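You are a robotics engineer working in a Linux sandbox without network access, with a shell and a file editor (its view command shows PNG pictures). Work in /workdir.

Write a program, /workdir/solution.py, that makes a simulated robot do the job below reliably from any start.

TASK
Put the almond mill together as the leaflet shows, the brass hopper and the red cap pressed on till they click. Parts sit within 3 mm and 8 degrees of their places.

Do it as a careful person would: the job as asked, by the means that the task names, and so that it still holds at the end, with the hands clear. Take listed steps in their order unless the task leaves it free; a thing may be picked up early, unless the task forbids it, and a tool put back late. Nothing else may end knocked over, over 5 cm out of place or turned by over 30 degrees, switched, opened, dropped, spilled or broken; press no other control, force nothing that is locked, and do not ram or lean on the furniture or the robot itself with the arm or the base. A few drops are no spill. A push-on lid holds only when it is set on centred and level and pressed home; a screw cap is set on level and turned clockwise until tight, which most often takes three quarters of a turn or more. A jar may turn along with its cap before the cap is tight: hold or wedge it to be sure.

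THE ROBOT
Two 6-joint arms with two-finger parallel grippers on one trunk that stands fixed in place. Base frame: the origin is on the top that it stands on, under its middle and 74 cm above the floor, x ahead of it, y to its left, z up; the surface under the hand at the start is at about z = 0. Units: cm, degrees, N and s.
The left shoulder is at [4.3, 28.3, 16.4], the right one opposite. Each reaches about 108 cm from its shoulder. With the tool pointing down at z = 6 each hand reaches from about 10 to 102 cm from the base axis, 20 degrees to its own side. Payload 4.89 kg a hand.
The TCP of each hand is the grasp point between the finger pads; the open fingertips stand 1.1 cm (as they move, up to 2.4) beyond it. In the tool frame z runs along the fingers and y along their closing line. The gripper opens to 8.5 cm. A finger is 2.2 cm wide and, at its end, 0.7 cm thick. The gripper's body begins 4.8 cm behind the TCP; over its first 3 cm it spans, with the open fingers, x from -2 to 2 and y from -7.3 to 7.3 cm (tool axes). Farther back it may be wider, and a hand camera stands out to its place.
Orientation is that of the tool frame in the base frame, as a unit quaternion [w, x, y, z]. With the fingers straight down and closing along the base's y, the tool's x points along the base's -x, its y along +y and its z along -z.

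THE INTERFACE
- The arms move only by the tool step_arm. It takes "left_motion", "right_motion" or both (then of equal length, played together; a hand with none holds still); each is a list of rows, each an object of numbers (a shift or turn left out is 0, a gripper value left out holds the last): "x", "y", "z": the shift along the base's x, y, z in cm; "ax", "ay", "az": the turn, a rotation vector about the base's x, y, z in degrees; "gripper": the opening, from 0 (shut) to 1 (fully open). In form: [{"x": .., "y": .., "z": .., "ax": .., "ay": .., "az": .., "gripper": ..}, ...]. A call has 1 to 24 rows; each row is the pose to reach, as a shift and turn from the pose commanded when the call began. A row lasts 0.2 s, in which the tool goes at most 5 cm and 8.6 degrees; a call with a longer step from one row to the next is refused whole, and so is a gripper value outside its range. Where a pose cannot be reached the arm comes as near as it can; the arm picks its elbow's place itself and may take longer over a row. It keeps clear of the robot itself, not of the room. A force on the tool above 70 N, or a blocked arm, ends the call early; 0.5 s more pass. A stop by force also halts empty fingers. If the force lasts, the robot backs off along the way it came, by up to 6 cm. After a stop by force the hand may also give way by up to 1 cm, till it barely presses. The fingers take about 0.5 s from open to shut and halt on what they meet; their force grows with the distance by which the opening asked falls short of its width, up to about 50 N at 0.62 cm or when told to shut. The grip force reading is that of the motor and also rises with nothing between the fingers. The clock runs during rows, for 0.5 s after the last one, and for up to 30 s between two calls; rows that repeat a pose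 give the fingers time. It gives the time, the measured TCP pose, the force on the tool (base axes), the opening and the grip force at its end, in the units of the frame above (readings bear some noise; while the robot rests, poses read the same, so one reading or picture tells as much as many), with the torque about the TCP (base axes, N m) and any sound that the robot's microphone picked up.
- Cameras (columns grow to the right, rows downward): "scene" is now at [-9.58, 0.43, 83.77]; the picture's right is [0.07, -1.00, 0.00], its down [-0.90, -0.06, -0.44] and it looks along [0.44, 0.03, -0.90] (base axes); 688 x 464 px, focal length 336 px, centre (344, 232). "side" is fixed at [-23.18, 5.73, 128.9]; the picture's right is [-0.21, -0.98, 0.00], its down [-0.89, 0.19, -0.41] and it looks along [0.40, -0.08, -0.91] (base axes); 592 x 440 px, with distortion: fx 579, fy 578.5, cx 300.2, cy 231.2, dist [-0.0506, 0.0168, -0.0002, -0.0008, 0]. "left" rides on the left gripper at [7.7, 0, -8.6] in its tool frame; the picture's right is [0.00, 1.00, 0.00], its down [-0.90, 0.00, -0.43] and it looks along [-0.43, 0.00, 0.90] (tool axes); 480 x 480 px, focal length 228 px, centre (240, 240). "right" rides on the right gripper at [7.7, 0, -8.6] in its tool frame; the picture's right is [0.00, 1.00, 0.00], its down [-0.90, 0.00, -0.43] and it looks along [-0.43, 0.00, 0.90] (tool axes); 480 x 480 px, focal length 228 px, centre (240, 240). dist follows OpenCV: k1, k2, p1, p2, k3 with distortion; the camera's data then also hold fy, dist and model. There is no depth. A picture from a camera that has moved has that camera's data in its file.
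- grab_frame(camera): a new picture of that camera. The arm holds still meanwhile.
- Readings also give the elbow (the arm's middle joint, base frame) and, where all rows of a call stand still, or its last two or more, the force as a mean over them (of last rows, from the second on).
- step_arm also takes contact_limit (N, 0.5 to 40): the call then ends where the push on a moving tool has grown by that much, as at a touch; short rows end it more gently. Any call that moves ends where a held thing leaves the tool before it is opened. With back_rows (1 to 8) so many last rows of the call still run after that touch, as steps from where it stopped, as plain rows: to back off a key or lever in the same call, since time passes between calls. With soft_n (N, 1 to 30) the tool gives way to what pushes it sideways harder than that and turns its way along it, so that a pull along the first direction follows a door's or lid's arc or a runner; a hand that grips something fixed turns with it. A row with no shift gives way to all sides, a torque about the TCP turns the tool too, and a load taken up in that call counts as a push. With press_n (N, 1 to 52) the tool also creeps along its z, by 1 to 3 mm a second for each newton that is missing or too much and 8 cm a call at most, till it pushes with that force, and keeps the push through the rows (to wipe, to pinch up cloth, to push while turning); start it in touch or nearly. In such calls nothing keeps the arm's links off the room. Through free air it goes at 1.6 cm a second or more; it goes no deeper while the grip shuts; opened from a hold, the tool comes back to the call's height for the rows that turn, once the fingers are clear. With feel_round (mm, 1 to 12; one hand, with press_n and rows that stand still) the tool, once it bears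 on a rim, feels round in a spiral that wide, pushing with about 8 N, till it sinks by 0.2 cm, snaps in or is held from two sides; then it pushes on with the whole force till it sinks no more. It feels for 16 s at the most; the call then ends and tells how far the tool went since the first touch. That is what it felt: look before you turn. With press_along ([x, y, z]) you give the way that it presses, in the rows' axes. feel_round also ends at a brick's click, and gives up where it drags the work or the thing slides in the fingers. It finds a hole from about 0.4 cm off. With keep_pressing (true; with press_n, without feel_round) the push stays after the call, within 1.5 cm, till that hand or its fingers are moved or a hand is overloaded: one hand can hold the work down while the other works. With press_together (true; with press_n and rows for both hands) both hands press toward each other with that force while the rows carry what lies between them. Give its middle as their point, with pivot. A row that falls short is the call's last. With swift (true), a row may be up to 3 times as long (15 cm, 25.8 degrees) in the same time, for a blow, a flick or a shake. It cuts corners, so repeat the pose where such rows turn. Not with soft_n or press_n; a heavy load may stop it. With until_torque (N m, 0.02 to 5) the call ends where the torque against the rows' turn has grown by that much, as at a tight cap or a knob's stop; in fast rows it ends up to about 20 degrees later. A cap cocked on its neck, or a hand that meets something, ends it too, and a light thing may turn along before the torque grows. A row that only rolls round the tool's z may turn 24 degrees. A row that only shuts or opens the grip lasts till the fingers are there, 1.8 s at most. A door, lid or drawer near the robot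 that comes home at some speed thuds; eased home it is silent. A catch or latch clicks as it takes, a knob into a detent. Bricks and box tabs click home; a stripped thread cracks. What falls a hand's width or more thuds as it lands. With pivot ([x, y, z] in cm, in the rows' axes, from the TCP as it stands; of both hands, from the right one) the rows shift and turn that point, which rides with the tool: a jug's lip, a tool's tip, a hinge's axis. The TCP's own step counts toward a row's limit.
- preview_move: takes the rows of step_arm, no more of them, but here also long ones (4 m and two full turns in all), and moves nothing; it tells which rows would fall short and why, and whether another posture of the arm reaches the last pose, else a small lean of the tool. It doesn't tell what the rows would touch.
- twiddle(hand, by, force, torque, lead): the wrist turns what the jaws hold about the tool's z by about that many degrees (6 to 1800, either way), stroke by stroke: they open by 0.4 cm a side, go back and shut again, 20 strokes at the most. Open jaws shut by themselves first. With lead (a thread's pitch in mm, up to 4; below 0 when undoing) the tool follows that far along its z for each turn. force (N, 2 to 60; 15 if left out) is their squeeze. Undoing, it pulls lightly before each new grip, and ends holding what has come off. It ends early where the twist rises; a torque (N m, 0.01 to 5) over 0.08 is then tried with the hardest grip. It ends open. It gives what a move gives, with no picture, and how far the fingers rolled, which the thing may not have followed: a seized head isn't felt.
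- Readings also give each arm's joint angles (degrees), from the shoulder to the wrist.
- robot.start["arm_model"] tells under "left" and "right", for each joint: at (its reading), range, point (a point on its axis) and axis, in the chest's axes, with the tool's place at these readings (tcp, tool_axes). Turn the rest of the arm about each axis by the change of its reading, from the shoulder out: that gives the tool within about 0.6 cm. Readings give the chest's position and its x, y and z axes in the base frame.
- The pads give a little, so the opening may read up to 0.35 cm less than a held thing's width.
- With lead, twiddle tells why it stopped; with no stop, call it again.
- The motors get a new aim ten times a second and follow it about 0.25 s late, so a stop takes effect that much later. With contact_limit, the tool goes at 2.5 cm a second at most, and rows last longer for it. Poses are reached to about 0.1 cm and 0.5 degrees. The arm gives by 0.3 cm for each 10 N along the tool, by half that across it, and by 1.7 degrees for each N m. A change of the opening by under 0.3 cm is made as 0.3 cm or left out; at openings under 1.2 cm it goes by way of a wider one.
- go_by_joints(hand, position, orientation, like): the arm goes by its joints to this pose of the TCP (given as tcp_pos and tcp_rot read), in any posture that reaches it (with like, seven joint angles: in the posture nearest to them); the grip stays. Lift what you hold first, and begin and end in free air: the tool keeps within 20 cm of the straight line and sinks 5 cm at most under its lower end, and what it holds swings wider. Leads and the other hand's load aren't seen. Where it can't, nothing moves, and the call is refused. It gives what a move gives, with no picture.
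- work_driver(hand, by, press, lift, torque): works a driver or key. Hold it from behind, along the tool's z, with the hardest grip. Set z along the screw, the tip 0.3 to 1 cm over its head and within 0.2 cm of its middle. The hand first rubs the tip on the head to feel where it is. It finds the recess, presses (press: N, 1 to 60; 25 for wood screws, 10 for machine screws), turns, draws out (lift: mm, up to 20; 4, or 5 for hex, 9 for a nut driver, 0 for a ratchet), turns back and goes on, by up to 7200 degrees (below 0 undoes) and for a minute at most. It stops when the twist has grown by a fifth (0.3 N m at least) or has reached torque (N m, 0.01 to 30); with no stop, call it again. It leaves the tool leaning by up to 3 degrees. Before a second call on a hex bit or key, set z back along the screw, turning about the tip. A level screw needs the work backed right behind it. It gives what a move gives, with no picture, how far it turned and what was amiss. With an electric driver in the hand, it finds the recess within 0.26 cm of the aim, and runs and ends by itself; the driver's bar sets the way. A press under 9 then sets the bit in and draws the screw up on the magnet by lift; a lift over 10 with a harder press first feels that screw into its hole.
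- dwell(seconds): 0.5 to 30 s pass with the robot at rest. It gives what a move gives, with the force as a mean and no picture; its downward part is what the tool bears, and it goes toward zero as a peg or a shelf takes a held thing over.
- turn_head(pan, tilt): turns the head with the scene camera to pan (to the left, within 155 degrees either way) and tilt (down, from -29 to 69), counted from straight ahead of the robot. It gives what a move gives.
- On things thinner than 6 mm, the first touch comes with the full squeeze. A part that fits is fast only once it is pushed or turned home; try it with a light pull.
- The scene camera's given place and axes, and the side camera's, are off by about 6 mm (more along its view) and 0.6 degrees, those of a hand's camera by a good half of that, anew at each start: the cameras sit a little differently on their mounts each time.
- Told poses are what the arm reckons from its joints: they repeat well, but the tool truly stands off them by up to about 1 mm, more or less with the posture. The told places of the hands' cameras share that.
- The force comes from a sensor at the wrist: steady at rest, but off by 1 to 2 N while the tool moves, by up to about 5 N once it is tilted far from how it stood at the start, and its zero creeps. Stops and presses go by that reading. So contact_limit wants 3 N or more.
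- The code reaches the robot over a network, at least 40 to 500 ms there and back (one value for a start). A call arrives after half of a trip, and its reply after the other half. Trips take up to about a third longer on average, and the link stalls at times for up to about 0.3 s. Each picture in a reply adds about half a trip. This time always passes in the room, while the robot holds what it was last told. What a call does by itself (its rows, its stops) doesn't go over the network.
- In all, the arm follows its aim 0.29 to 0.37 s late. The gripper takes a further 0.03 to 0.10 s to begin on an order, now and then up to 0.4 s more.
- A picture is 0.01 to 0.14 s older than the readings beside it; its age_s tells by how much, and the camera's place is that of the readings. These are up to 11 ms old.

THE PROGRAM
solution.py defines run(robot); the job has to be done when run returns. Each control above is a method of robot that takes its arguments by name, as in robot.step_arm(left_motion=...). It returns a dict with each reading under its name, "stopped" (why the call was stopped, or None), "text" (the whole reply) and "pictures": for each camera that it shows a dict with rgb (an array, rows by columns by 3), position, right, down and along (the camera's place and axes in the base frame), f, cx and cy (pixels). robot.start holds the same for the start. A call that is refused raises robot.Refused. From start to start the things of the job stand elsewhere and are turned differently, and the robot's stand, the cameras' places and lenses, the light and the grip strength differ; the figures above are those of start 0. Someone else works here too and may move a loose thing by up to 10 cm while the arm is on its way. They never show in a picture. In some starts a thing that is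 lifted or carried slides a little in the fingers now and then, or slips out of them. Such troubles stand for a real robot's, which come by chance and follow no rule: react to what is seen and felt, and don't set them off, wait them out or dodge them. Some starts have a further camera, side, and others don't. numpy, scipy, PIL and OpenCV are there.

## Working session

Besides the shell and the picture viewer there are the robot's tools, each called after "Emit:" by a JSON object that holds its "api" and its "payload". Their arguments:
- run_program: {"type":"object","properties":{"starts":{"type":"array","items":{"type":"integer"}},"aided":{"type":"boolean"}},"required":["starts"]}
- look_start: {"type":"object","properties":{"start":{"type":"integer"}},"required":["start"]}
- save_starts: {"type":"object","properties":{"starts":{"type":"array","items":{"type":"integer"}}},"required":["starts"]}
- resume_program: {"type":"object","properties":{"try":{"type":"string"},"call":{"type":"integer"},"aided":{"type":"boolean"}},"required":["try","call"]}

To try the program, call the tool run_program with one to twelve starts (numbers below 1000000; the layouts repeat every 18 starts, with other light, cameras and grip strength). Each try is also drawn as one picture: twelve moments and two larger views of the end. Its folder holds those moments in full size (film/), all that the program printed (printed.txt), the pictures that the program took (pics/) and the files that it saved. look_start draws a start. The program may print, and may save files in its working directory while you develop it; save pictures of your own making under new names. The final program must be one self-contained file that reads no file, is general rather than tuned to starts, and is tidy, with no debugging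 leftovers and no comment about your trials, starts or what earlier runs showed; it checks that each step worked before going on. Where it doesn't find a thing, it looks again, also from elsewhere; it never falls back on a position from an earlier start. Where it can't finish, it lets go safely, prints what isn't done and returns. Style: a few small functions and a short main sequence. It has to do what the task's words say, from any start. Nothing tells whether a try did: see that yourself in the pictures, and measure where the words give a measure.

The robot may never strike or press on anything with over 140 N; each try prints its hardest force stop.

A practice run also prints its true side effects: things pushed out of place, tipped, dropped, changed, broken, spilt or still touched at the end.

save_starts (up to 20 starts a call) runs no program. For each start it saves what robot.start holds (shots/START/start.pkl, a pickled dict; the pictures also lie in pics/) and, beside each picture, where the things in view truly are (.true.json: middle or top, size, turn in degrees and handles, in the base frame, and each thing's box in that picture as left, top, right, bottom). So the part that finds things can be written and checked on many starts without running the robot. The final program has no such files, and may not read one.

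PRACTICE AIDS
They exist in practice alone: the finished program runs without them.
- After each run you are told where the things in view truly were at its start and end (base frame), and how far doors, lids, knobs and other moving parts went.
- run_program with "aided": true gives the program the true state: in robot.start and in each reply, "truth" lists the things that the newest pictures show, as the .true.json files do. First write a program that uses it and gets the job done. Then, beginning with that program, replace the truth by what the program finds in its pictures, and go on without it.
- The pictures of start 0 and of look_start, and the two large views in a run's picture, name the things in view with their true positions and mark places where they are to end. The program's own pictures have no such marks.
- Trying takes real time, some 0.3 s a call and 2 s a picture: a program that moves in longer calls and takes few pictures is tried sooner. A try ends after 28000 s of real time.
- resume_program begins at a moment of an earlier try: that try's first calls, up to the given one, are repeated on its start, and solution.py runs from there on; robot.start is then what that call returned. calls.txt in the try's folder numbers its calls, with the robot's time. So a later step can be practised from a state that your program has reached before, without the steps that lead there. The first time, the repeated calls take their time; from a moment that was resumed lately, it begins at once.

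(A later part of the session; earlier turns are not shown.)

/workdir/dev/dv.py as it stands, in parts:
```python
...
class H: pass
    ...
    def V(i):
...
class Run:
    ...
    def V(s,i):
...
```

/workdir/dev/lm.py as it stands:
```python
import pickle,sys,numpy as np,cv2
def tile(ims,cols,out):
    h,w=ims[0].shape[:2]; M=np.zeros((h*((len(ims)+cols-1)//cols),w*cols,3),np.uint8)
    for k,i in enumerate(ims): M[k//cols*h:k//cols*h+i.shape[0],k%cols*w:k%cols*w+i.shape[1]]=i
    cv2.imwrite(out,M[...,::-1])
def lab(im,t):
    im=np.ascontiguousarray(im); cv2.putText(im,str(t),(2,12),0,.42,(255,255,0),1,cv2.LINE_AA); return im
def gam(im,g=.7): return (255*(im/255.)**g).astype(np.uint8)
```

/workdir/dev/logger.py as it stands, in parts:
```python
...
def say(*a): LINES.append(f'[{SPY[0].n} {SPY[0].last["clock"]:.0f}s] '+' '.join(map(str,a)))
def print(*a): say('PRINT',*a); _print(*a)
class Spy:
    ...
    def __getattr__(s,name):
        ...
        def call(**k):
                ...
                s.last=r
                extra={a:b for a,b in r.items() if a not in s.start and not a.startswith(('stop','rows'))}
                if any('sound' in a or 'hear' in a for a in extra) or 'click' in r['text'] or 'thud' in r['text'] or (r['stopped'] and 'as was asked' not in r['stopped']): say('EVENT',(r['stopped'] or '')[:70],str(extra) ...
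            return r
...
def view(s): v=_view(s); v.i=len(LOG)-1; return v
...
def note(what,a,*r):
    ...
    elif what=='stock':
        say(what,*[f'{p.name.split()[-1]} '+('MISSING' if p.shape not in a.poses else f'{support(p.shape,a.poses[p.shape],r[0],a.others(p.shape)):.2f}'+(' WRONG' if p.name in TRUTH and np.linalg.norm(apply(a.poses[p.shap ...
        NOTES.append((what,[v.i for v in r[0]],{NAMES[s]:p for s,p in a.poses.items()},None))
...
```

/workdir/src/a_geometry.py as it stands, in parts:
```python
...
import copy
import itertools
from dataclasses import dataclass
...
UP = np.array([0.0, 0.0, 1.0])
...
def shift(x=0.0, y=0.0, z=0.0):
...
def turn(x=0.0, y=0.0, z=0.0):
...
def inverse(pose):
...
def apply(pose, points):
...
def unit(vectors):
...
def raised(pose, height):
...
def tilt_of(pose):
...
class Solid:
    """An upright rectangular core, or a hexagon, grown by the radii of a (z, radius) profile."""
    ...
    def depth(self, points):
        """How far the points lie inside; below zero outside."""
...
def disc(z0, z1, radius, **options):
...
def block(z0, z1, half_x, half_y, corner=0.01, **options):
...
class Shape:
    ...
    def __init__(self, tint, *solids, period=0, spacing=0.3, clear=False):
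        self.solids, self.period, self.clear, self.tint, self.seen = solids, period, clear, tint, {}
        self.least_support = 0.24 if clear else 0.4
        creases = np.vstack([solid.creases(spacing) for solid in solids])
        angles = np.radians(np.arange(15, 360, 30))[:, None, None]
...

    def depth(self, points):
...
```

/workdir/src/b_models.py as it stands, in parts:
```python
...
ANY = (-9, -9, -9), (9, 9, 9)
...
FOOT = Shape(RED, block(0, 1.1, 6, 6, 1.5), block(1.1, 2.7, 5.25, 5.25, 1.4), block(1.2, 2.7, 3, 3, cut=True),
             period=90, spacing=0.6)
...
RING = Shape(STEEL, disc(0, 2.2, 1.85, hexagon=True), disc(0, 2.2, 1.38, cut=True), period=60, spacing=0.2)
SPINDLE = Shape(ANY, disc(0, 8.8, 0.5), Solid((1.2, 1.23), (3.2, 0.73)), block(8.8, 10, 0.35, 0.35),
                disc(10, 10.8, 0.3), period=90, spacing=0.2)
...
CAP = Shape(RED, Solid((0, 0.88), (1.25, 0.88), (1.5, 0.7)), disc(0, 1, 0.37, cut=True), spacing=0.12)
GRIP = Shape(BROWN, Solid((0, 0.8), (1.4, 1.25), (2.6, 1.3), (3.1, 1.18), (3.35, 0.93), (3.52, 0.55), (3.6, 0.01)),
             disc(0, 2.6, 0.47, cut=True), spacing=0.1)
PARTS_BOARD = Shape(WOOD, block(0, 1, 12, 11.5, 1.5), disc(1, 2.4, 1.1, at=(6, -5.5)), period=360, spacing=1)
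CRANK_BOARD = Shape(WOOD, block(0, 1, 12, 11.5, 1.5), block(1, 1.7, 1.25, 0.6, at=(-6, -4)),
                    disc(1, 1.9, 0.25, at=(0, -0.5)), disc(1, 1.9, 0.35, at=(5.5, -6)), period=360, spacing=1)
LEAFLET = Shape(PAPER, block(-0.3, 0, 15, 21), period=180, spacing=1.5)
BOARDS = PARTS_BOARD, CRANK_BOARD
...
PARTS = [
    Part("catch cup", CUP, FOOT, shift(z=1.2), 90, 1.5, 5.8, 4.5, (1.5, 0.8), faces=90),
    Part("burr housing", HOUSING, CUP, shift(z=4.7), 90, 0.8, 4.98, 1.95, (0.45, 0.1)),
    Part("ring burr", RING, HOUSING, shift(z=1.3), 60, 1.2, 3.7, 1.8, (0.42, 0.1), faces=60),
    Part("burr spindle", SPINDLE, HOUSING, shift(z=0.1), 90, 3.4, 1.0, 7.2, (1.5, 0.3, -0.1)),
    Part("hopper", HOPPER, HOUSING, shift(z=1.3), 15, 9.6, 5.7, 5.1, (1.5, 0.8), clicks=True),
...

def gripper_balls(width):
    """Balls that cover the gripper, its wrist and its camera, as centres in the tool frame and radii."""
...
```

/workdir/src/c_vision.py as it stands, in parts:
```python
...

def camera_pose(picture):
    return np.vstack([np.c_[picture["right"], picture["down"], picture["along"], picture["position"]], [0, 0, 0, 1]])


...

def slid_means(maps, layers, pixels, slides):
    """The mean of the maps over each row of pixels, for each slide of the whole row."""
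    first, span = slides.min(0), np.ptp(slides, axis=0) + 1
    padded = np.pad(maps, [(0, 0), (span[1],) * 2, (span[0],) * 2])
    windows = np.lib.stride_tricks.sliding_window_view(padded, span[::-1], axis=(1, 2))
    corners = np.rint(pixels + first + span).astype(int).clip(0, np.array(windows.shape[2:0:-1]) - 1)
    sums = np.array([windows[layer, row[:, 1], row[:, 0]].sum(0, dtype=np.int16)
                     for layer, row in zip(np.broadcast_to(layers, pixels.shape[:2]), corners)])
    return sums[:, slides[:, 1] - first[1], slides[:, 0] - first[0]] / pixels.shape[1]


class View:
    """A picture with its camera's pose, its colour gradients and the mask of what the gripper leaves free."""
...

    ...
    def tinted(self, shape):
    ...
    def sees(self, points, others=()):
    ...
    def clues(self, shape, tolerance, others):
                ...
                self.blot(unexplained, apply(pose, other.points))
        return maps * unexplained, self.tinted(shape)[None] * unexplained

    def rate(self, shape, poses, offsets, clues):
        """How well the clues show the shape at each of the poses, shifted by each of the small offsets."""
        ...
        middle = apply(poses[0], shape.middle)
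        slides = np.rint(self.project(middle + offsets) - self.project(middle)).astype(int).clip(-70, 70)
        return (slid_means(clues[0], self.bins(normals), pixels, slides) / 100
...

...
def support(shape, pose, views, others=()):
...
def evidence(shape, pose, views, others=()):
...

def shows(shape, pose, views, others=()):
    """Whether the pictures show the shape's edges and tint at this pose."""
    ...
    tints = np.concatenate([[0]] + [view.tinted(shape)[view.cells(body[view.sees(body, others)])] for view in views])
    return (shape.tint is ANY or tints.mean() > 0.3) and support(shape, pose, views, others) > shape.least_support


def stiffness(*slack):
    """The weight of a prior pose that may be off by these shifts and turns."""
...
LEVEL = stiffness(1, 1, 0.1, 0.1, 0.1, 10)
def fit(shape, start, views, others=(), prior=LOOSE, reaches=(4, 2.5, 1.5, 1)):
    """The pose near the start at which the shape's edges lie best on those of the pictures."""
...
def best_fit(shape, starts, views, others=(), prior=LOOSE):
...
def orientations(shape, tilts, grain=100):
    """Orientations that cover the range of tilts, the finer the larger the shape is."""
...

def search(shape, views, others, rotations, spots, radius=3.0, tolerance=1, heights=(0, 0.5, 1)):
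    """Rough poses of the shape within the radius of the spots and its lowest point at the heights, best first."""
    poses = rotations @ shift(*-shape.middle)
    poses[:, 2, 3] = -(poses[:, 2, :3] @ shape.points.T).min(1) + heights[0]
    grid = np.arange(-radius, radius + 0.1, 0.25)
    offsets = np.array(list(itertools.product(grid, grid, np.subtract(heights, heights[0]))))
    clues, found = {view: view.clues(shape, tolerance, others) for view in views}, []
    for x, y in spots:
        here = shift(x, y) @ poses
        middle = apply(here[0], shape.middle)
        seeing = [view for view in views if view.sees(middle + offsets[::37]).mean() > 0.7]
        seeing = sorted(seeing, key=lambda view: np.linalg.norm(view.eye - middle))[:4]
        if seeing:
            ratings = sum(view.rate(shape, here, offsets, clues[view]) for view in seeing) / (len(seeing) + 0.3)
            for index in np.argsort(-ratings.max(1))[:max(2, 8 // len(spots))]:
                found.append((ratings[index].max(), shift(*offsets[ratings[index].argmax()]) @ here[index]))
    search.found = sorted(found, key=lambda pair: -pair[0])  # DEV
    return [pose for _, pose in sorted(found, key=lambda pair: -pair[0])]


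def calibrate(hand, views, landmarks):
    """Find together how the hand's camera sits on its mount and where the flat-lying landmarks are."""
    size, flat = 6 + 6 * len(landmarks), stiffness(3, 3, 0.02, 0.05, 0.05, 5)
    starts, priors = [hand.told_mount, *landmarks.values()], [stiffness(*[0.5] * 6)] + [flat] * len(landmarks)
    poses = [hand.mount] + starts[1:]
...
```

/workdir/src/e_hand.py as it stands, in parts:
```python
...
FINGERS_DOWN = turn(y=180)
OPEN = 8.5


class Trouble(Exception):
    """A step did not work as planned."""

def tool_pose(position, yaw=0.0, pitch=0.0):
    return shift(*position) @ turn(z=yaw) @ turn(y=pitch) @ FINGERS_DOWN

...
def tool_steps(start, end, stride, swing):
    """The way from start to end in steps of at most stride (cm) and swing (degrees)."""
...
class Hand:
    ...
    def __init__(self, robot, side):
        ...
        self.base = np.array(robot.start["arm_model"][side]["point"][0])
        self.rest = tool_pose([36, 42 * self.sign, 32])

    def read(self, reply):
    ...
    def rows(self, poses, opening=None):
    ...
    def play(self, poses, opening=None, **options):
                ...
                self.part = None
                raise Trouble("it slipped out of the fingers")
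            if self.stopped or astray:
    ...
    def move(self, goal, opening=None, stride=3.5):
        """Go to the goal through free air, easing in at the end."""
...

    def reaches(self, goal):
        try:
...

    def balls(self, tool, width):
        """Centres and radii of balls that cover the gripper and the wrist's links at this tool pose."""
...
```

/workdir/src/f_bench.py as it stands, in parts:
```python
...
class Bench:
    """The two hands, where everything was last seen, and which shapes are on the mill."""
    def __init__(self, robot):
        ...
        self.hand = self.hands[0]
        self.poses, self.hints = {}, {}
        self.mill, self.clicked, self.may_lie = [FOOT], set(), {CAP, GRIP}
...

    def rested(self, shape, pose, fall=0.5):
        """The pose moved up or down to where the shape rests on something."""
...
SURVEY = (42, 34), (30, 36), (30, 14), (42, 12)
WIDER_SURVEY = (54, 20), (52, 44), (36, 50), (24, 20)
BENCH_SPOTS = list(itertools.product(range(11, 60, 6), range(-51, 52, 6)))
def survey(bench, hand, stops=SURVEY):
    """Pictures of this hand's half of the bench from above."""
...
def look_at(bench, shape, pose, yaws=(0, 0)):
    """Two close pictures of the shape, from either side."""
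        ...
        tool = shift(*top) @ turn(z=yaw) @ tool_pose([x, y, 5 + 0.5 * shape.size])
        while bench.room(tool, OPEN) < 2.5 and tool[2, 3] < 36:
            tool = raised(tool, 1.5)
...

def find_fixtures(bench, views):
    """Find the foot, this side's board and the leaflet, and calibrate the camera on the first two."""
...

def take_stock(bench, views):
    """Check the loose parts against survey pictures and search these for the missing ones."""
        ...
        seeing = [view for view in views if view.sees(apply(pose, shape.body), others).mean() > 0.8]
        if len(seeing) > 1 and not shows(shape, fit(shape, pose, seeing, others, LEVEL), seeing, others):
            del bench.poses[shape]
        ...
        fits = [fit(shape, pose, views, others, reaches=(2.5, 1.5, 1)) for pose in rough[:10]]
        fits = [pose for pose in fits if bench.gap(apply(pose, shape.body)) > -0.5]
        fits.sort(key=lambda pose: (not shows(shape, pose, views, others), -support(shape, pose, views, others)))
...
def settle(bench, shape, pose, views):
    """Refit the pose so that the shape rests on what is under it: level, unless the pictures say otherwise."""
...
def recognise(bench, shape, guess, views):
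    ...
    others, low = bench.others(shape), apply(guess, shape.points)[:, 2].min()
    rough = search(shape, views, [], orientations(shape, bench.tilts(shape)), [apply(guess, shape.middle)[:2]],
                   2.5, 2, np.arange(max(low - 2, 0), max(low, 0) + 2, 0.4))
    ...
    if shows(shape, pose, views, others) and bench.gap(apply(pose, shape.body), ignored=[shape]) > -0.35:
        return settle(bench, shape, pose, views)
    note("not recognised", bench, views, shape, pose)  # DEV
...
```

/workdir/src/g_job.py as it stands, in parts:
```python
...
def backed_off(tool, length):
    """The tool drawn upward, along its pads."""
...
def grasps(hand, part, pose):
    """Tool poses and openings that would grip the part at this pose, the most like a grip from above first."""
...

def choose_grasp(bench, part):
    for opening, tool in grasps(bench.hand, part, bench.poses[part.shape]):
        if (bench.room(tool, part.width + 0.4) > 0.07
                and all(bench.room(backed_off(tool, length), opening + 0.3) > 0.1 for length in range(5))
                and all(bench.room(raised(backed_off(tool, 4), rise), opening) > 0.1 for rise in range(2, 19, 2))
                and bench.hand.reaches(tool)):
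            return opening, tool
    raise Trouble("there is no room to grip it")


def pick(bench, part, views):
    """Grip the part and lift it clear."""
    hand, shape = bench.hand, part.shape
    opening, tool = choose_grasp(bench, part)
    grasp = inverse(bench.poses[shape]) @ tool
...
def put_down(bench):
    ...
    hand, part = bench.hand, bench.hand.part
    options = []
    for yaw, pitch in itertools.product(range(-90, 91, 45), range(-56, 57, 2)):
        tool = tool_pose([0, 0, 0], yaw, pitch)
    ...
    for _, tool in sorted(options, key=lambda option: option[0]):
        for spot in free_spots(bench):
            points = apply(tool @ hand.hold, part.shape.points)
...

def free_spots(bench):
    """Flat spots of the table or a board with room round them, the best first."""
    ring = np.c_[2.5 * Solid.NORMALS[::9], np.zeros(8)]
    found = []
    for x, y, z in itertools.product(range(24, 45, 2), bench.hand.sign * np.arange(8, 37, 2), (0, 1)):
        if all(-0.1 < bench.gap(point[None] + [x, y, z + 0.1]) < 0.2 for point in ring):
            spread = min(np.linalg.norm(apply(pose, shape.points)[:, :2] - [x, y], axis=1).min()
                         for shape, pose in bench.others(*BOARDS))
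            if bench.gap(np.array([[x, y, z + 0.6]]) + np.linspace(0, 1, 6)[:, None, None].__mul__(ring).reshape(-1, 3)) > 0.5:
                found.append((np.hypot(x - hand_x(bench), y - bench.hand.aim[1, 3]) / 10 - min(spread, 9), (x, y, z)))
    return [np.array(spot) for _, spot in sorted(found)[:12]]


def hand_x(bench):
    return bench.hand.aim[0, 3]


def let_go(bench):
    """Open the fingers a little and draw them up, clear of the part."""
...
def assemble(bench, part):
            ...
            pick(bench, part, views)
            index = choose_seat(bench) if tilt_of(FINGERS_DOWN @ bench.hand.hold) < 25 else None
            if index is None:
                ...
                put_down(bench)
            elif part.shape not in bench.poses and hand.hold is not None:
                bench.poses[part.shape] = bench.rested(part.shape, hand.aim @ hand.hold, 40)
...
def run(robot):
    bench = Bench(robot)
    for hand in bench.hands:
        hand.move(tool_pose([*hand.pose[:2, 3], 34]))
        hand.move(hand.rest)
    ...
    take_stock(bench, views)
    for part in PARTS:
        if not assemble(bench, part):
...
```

View /tmp/a.png

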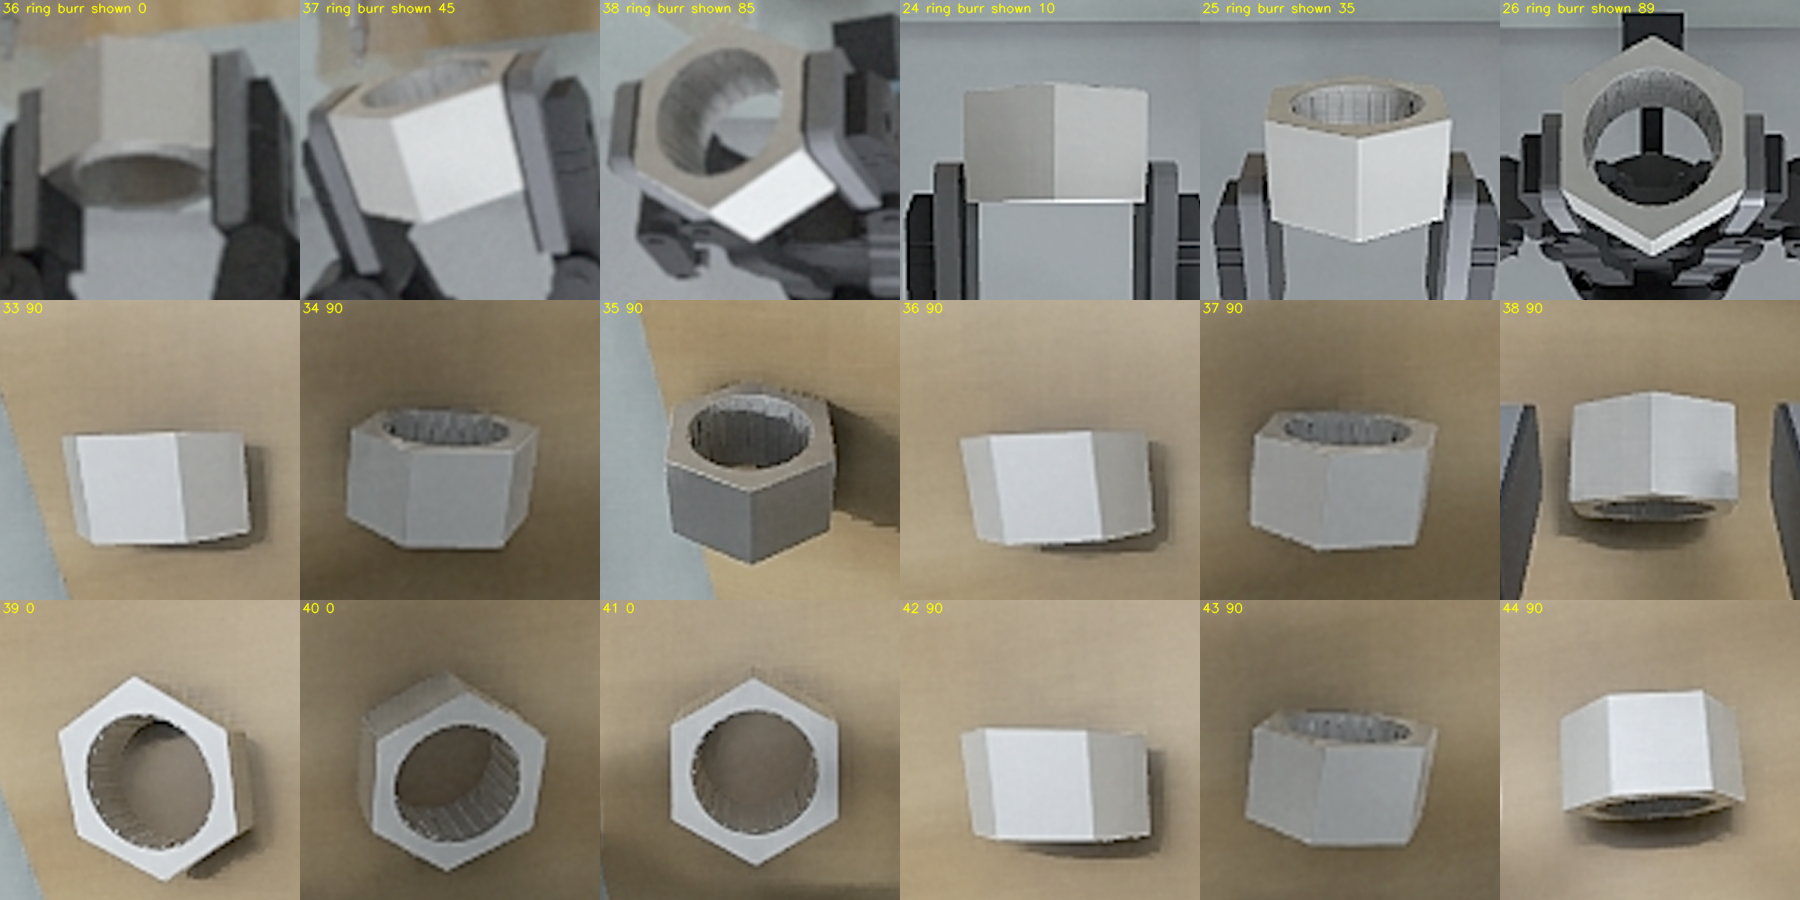

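```bash
cd /workdir && cat > dev/ed.py <<'E'
class F:
    def __init__(s,n):
        import glob
        s.p=n if '/' in n else glob.glob(f'/workdir/src/{n}_*.py')[0]; s.s=open(s.p).read()
    def rep(s,a,b):
        assert s.s.count(a)==1,(s.s.count(a),a); s.s=s.s.replace(a,b); open(s.p,'w').write(s.s); return s
    def span(s,a,b,new):
        assert s.s.count(a)==1,(s.s.count(a),a)
        i=s.s.index(a); j=s.s.index(b,i+1) if b else len(s.s); s.s=s.s[:i]+new+s.s[j:]; open(s.p,'w').write(s.s); return s
E
cd dev && ./py - <<'E'
from ed import F
c=F('c')
c.span('def slid_means','class View','''def slid_means(maps, layers, pixels, slides):
    """The mean of the padded maps over each row of pixels, for each slide of the whole row."""
    first, span = slides.min(0), np.ptp(slides, axis=0) + 1
    windows = np.lib.stride_tricks.sliding_window_view(maps, span[::-1], axis=(1, 2))
    corners = np.rint(pixels + first + PADDING).astype(int).clip(0, np.array(windows.shape[2:0:-1]) - 1)
    sums = np.array([windows[layer, row[:, 1], row[:, 0]].sum(0, dtype=np.int16)
                     for layer, row in zip(np.broadcast_to(layers, pixels.shape[:2]), corners)])
    return sums[:, slides[:, 1] - first[1], slides[:, 0] - first[0]] / pixels.shape[1]


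''')
c.rep('def camera_pose','PADDING = 121\n\n\ndef camera_pose')
c.rep('.astype(int).clip(-70, 70)','.astype(int).clip(-60, 60)')
c.rep('''        return maps * unexplained, self.tinted(shape)[None] * unexplained''','''        return [np.pad(layers * unexplained, [(0,), (PADDING,), (PADDING,)]) for layers in (maps, self.tinted(shape)[None])]''')
c.span('def search(','def calibrate','''def search(shape, views, others, rotations, spots, radius=3.0, tolerance=1, heights=(0, 0.5, 1)):
    """Rough poses of the shape within the radius of the spots and its lowest point at the heights, best first."""
    poses = rotations @ shift(*-shape.middle)
    poses[:, 2, 3] = -(poses[:, 2, :3] @ shape.points.T).min(1) + heights[0]
    grid = np.arange(-radius, radius + 0.1, 0.25)
    offsets = np.array(list(itertools.product(grid, grid, np.subtract(heights, heights[0]))))
    clues = {view: view.clues(shape, tolerance, others) for view in views}

    def best_at(spot, count, stride=1):
        here = shift(*spot) @ poses[::stride]
        middle = apply(here[0], shape.middle)
        seeing = [view for view in views if view.sees(middle + offsets[::37]).mean() > 0.7]
        seeing = sorted(seeing, key=lambda view: np.linalg.norm(view.eye - middle))[:4]
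        ratings = sum((view.rate(shape, here, offsets, clues[view]) for view in seeing), np.zeros((1, 1)))
        return [(-ratings[index].max() / (len(seeing) + 0.3), shift(*offsets[ratings[index].argmax()]) @ here[index])
                for index in np.argsort(-ratings.max(1))[:count]]

    if len(spots) > 16:
        spots = sorted(spots, key=lambda spot: best_at(spot, 1, int(len(poses) ** 0.55) | 1)[0][0])[:16]
    found = [rated for spot in spots for rated in best_at(spot, max(2, 6 // len(spots)))]
    return [pose for _, pose in sorted(found, key=lambda rated: rated[0])]


''')
e=F('e')
e.span('    def balls(',None,'''    def cramp(self, tool):
        """The shift that would take the wrist far enough from the arm's own base; zero if it is."""
        wrist = apply(tool, [0, 0, -WRIST_LENGTH]) - self.base
        return unit(wrist * [1, 1, 0]) * max(0, 30.2 - 0.22 * wrist[2] - np.hypot(*wrist[:2]))

    def balls(self, tool, width):
        """Centres and radii of balls that cover the gripper and the arm's joints at this tool pose."""
        wrist, shoulder = apply(tool, [0, 0, -WRIST_LENGTH]), self.base + 16.4 * UP
        x, y, _ = wrist - shoulder
        heading = np.arctan2(y, x) + self.sign * np.arcsin(13.3 / max(np.hypot(x, y), 13.3))
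        across = np.array([-np.sin(heading), np.cos(heading), 0])
        knuckle = wrist + 10 * unit(np.cross(across, tool[:3, 2]))
        line = knuckle + 13.3 * self.sign * across - shoulder
        along = (line @ line + UPPER_ARM ** 2 - FOREARM ** 2) / (2 * np.linalg.norm(line))
        elbow = along * unit(line) + np.sqrt(max(UPPER_ARM ** 2 - along ** 2, 0)) * np.cross(unit(line), across)
        centres, radii = gripper_balls(round(width, 1))
        return (np.vstack([apply(tool, centres), wrist, knuckle, shoulder + line, shoulder + elbow]),
                np.r_[radii, 7, 7, 6.5, 6.5])
''')
e.rep('OPEN = 8.5\n','OPEN = 8.5\nUPPER_ARM, FOREARM, WRIST_LENGTH = 42.5, 39.2, 24.2\n')
e.rep('[36, 42 * self.sign, 32]','[38, 40 * self.sign, 33]')
F('b').rep('def gripper_balls','@functools.cache\ndef gripper_balls')
F('a').rep('import itertools','import functools\nimport itertools')
f=F('f')
f.span('        self.poses, self.hints = {}, {}','    def rested','''        self.poses, self.hints, self.walls = {}, {}, np.array([64, 59])
        self.mill, self.clicked, self.may_lie = [FOOT], set(), {CAP, GRIP}

    def others(self, *shapes):
        return [(shape, pose) for shape, pose in self.poses.items() if shape not in shapes]

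    def tilts(self, shape):
        """The range of tilts at which the shape may be found; the ring is the same either way up."""
        return 0, 24 if shape not in self.may_lie else 90 if shape is RING else 180

    def gaps(self, centres, radii=0.0, ignored=()):
        """How far each ball is from the walls, the table and anything on it."""
        gaps = np.minimum(centres[:, 2], (self.walls - centres[:, :2]).min(1))
        for shape, pose in self.others(*ignored):
            local = apply(inverse(pose), centres)
            near = np.maximum(local - shape.high, shape.low - local).max(1) < radii + 2.6
            if near.any():
                gaps[near] = np.minimum(gaps[near], -shape.depth(local[near]))
        return gaps - radii

    def gap(self, centres, radii=0.0, ignored=()):
        return self.gaps(centres, radii, ignored).min()

    def room(self, tool, width, ignored=()):
        """How far the working arm keeps from the bench's things and from the resting hand."""
        if self.hand.cramp(tool).any():
            return -1
        centres, radii = self.hand.balls(tool, width)
        high = centres[:, 2] + radii > self.hand.rest[2, 3] - 5
        beside = self.hand.sign * (centres[:, 1] + self.hand.rest[1, 3]) - radii - 9
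        return beside[high].min(initial=self.gap(centres, radii, ignored))

    def bears(self, shape, pose):
        """Whether the shape could stay at this pose: sunk into nothing, and held up on all sides or on the mill."""
        points, body = apply(pose, shape.points), apply(pose, shape.body)
        borne = points[self.gaps(points, 0, [shape]) < 0.6, :2] - body[:, :2].mean(0)
        on_mill = pose[2, 3] > 5 and np.linalg.norm((pose - self.poses[FOOT])[:2, 3]) < 2
        return self.gap(body, 0, [shape]) > -0.45 and (on_mill or (borne @ Solid.NORMALS.T).max(0, initial=-9).min() > -0.5)

''')
f.rep('''        while bench.room(tool, OPEN) < 2.5''','''        tool[:2, 3] = np.minimum(tool[:2, 3], bench.walls - [10, 16])
        tool[:3, 3] += hand.cramp(raised(tool, -8))
        while bench.room(tool, OPEN) < 2.5''')
f.rep('WIDER_SURVEY = (54, 20), (52, 44), (36, 50), (24, 20)','WIDER_SURVEY = (53, 16), (53, 40), (26, 42), (22, 6)')
f.span('def find_fixtures','def take_stock','''def find_fixture(bench, shape, views, rotations, xs, ys):
    rough = search(shape, views, [], rotations, list(itertools.product(xs, ys)), 2, 4, [0])
    bench.poses[shape] = best_fit(shape, rough[:8], views, prior=stiffness(2, 2, 0.01, 0.02, 0.02, 5))


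def set_up(bench):
    """Calibrate both cameras on the foot and the boards, and find the leaflet, the walls behind it and the parts."""
    overview, yaws = [], np.array([turn(z=yaw) for yaw in range(-30, 31, 3)])
    for hand in bench.hands:
        hand.move(tool_pose([*hand.pose[:2, 3], 34]))
        hand.move(hand.rest)
    for hand, board in zip(bench.hands, (CRANK_BOARD, PARTS_BOARD)):
        views = survey(bench, hand)
        overview += views
        find_fixture(bench, board, views, yaws, range(18, 47, 4), hand.sign * np.arange(6, 43, 4))
        find_fixture(bench, FOOT, views, orientations(FOOT, (0, 0)), range(16, 53, 4), range(-24, 25, 4))
        views += look_at(bench, FOOT, bench.poses[FOOT], (0, -75 * hand.sign))
        bench.poses.update(calibrate(hand, views, {shape: bench.poses[shape] for shape in (FOOT, board)}))
        note("fixtures", bench, views)  # DEV
    find_fixture(bench, LEAFLET, overview, yaws @ turn(y=-60), range(44, 73, 4), range(-24, 25, 4))
    bench.walls = np.maximum(bench.poses[LEAFLET][:2, 3] + [13.5, 68], [0, 59])
    bench.poses[SPINDLE] = bench.poses[PARTS_BOARD] @ shift(6, -5.5, 1.2)
    take_stock(bench, overview)


''')
f.rep('''        if len(seeing) > 1 and not shows(shape, fit(shape, pose, seeing, others, LEVEL), seeing, others):''','''        pose = fit(shape, pose, seeing, others, LEVEL, (2.5, 1.5, 1))
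        if len(seeing) > 1 and not shows(shape, pose, seeing, others, 0.85):''')
c.rep('def shows(shape, pose, views, others=()):','def shows(shape, pose, views, others=(), rigour=1.0):')
c.rep('''    return (shape.tint is ANY or tints.mean() > 0.3) and support(shape, pose, views, others) > shape.least_support''','''    return ((shape.tint is ANY or tints.mean() > 0.3)
            and support(shape, pose, views, others) > rigour * (0.24 if shape.clear else 0.4))''')
F('a').rep("        self.least_support = 0.24 if clear else 0.4\n","")
f.rep('if bench.gap(apply(pose, shape.body)) > -0.5]','if bench.bears(shape, pose)]')
f.span('    rough = search(shape, views, [], orientations(shape, bench.tilts(shape)), [apply','        return settle(','''    fits, (_, steepest) = [], bench.tilts(shape)
    for tilts in [(0, 24)] + [(36, steepest)] * (steepest > 24):
        rough = search(shape, views, [], orientations(shape, tilts), [apply(guess, shape.middle)[:2]],
                       2.5, 2, np.arange(max(low - 2, 0), max(low, 0) + 2, 0.4))
        fits += [fit(shape, pose, views, others) for pose in rough + [guess]]
    pose = max(fits, key=lambda pose: evidence(shape, pose, views, others) * (1.08 if tilt_of(pose) < 30 else 1))
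    if shows(shape, pose, views, others) and bench.bears(shape, pose):
''')
F('b').rep('disc(1, 2.4, 1.1, at=(6, -5.5)), period=360','disc(1, 2.4, 1.1, at=(6, -5.5)),\n                    disc(1.2, 2.4, 0.65, at=(6, -5.5), cut=True), period=360').rep('block(-0.3, 0, 15, 21)','block(-0.3, 0, 15.2, 21)')
g=F('g')
g.span('def choose_grasp','def pick','''def choose_grasp(bench, part):
    out_of_reach = set()
    for opening, tool in grasps(bench.hand, part, bench.poses[part.shape]):
        axes = tool[:3, :3].tobytes()
        if (axes not in out_of_reach and bench.room(tool, part.width + 0.4) > 0.07
                and all(bench.room(backed_off(tool, length), opening + 0.3) > 0.1 for length in range(5))
                and all(bench.room(raised(backed_off(tool, 4), rise), opening) > 0.1 for rise in range(2, 19, 2))):
            if bench.hand.reaches(backed_off(tool, 5), backed_off(tool, -0.5)):
                return opening, tool
            out_of_reach.add(axes)
    raise Trouble("there is no room to grip it")


''')
e.span('    def reaches','    def cramp','''    def reaches(self, *goals):
        poses = tool_steps(self.aim, goals[0], 200, 70) + list(goals[1:])
        try:
            return "short" not in self.robot.preview_move(**self.rows(poses))["text"]
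        except self.robot.Refused:
            return False

''')
g.span('def free_spots','def let_go','''def free_spots(bench):
    """Flat spots of the table or a board with room round them, the best first."""
    patch = np.array(list(itertools.product(np.arange(-3, 3.1, 0.5), np.arange(-3, 3.1, 0.5), [0.5])))
    things = np.vstack([apply(pose, shape.points) for shape, pose in bench.others(*BOARDS)])
    spots = np.array(list(itertools.product(range(22, 47, 2), bench.hand.sign * np.arange(0, 39, 2), (0, 1))))

    def cost(spot):
        spread = np.linalg.norm((things - spot)[:, :2], axis=1).min()
        cramp = np.linalg.norm(bench.hand.cramp(tool_pose(spot - 25 * UP)))
        return np.linalg.norm(spot - bench.hand.aim[:3, 3]) / 10 - min(spread, 9) + cramp

    return sorted((spot for spot in spots if np.abs(bench.gaps(patch + spot, 0.5)).max() < 0.1), key=cost)[:20]


''')
g.rep('''    options = []
    for yaw, pitch in''','''    options, spots = [], free_spots(bench)
    for yaw, pitch in''').rep('for spot in free_spots(bench):','for spot in spots:')
g.rep('bench.hand.hold) < 25','bench.hand.hold) < {GRIP: 15, SPINDLE: 56}.get(part.shape, 35)')
g.rep('''            elif part.shape not in bench.poses and hand.hold is not None:''','''            elif isinstance(trouble, Slipped):''')
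e.rep('raise Trouble("it slipped','raise Slipped("it slipped').rep('def tool_pose(','''class Slipped(Trouble):
    """The held part left the fingers."""


def tool_pose(''')
g.span('    for hand in bench.hands:\n        hand.move(tool_pose','    for part in PARTS:','    set_up(bench)\n')
l=F('/workdir/dev/logger.py')
l.rep("""not a.startswith(('stop','rows'))}""","""not a.startswith(('stop','rows')) and 'joints allow' not in a}; sd='left' if 'left_motion' in k else 'right'; extra['at']=r[sd+'_tcp_pos']""")
l.rep("""        say(what,*[f'{p.name""","""        say(what,'walls',a.walls,f'{support(LEAFLET,a.poses[LEAFLET],r[0]):.2f}',*[f'{p.name""")
E
cat > off1.py <<'E'
# offline set_up on logged survey pictures
from dv import *
import f_bench as fb, builtins
from multiprocessing import Pool
def job(key):
    R=Run(key); b=fb.Bench(R); R.hands={h.side:h for h in b.hands}; it=iter(range(1,99)); fb.note=lambda *a:0
    for h in b.hands: h.view=lambda:R.V(next(it)); h.move=lambda *a,**k:0
    t0=time.time(); ts=fb.take_stock; keep=[]
    def take(b,v): keep.extend([v,time.time()]); ts(b,v)
    fb.take_stock=take; fb.set_up(b); fb.take_stock=ts; V=keep[0]
    m=f'{key} {keep[1]-t0:.0f}+{time.time()-keep[1]:.0f}s leaf {support(LEAFLET,b.poses[LEAFLET],V):.2f} {b.poses[LEAFLET][:2,3]-R.T["mill leaflet"]["centre"][:2]}'
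    for p in PARTS:
        bad=lambda q:np.linalg.norm(apply(q,p.shape.middle)-R.T[p.name]['centre'])>1
        m+=f' {p.name.split()[-1][:4]} '+(f'{support(p.shape,b.poses[p.shape],V,b.others(p.shape)):.2f}'+' WRONG'*bool(bad(b.poses[p.shape])) if p.shape in b.poses else f'MISSING{[not bad(q) for q in b.hints[p.shape]]}')
    print(m)
if __name__=='__main__':
    cv2.setNumThreads(1); Pool(2).map(job,sys.argv[1:],1)
E
./py off1.py 009_start10 009_start7 009_start108 009_start1000
```

```text
009_start10 9+27s leaf 0.69 [-1.72 -0.1 ] cup 0.44 hous 0.73 burr 0.76 spin 0.53 hopp 0.59 lid 0.72 cran 0.53 cap 0.69 grip 0.75
009_start7 9+28s leaf 0.63 [-1.74 -0.05] cup 0.43 hous 0.70 burr 0.74 spin 0.56 hopp 0.62 lid 0.66 cran 0.67 cap 0.70 grip 0.65
009_start108 8+26s leaf 0.80 [-1.82 -0.09] cup 0.54 hous 0.75 burr 0.74 spin 0.57 hopp 0.70 lid 0.76 cran 0.47 cap 0.81 grip 0.80
009_start1000 9+27s leaf 0.73 [-1.88 -0.09] cup 0.50 hous 0.76 burr 0.85 spin 0.59 hopp 0.68 lid 0.80 cran 0.61 cap 0.71 grip 0.81
```

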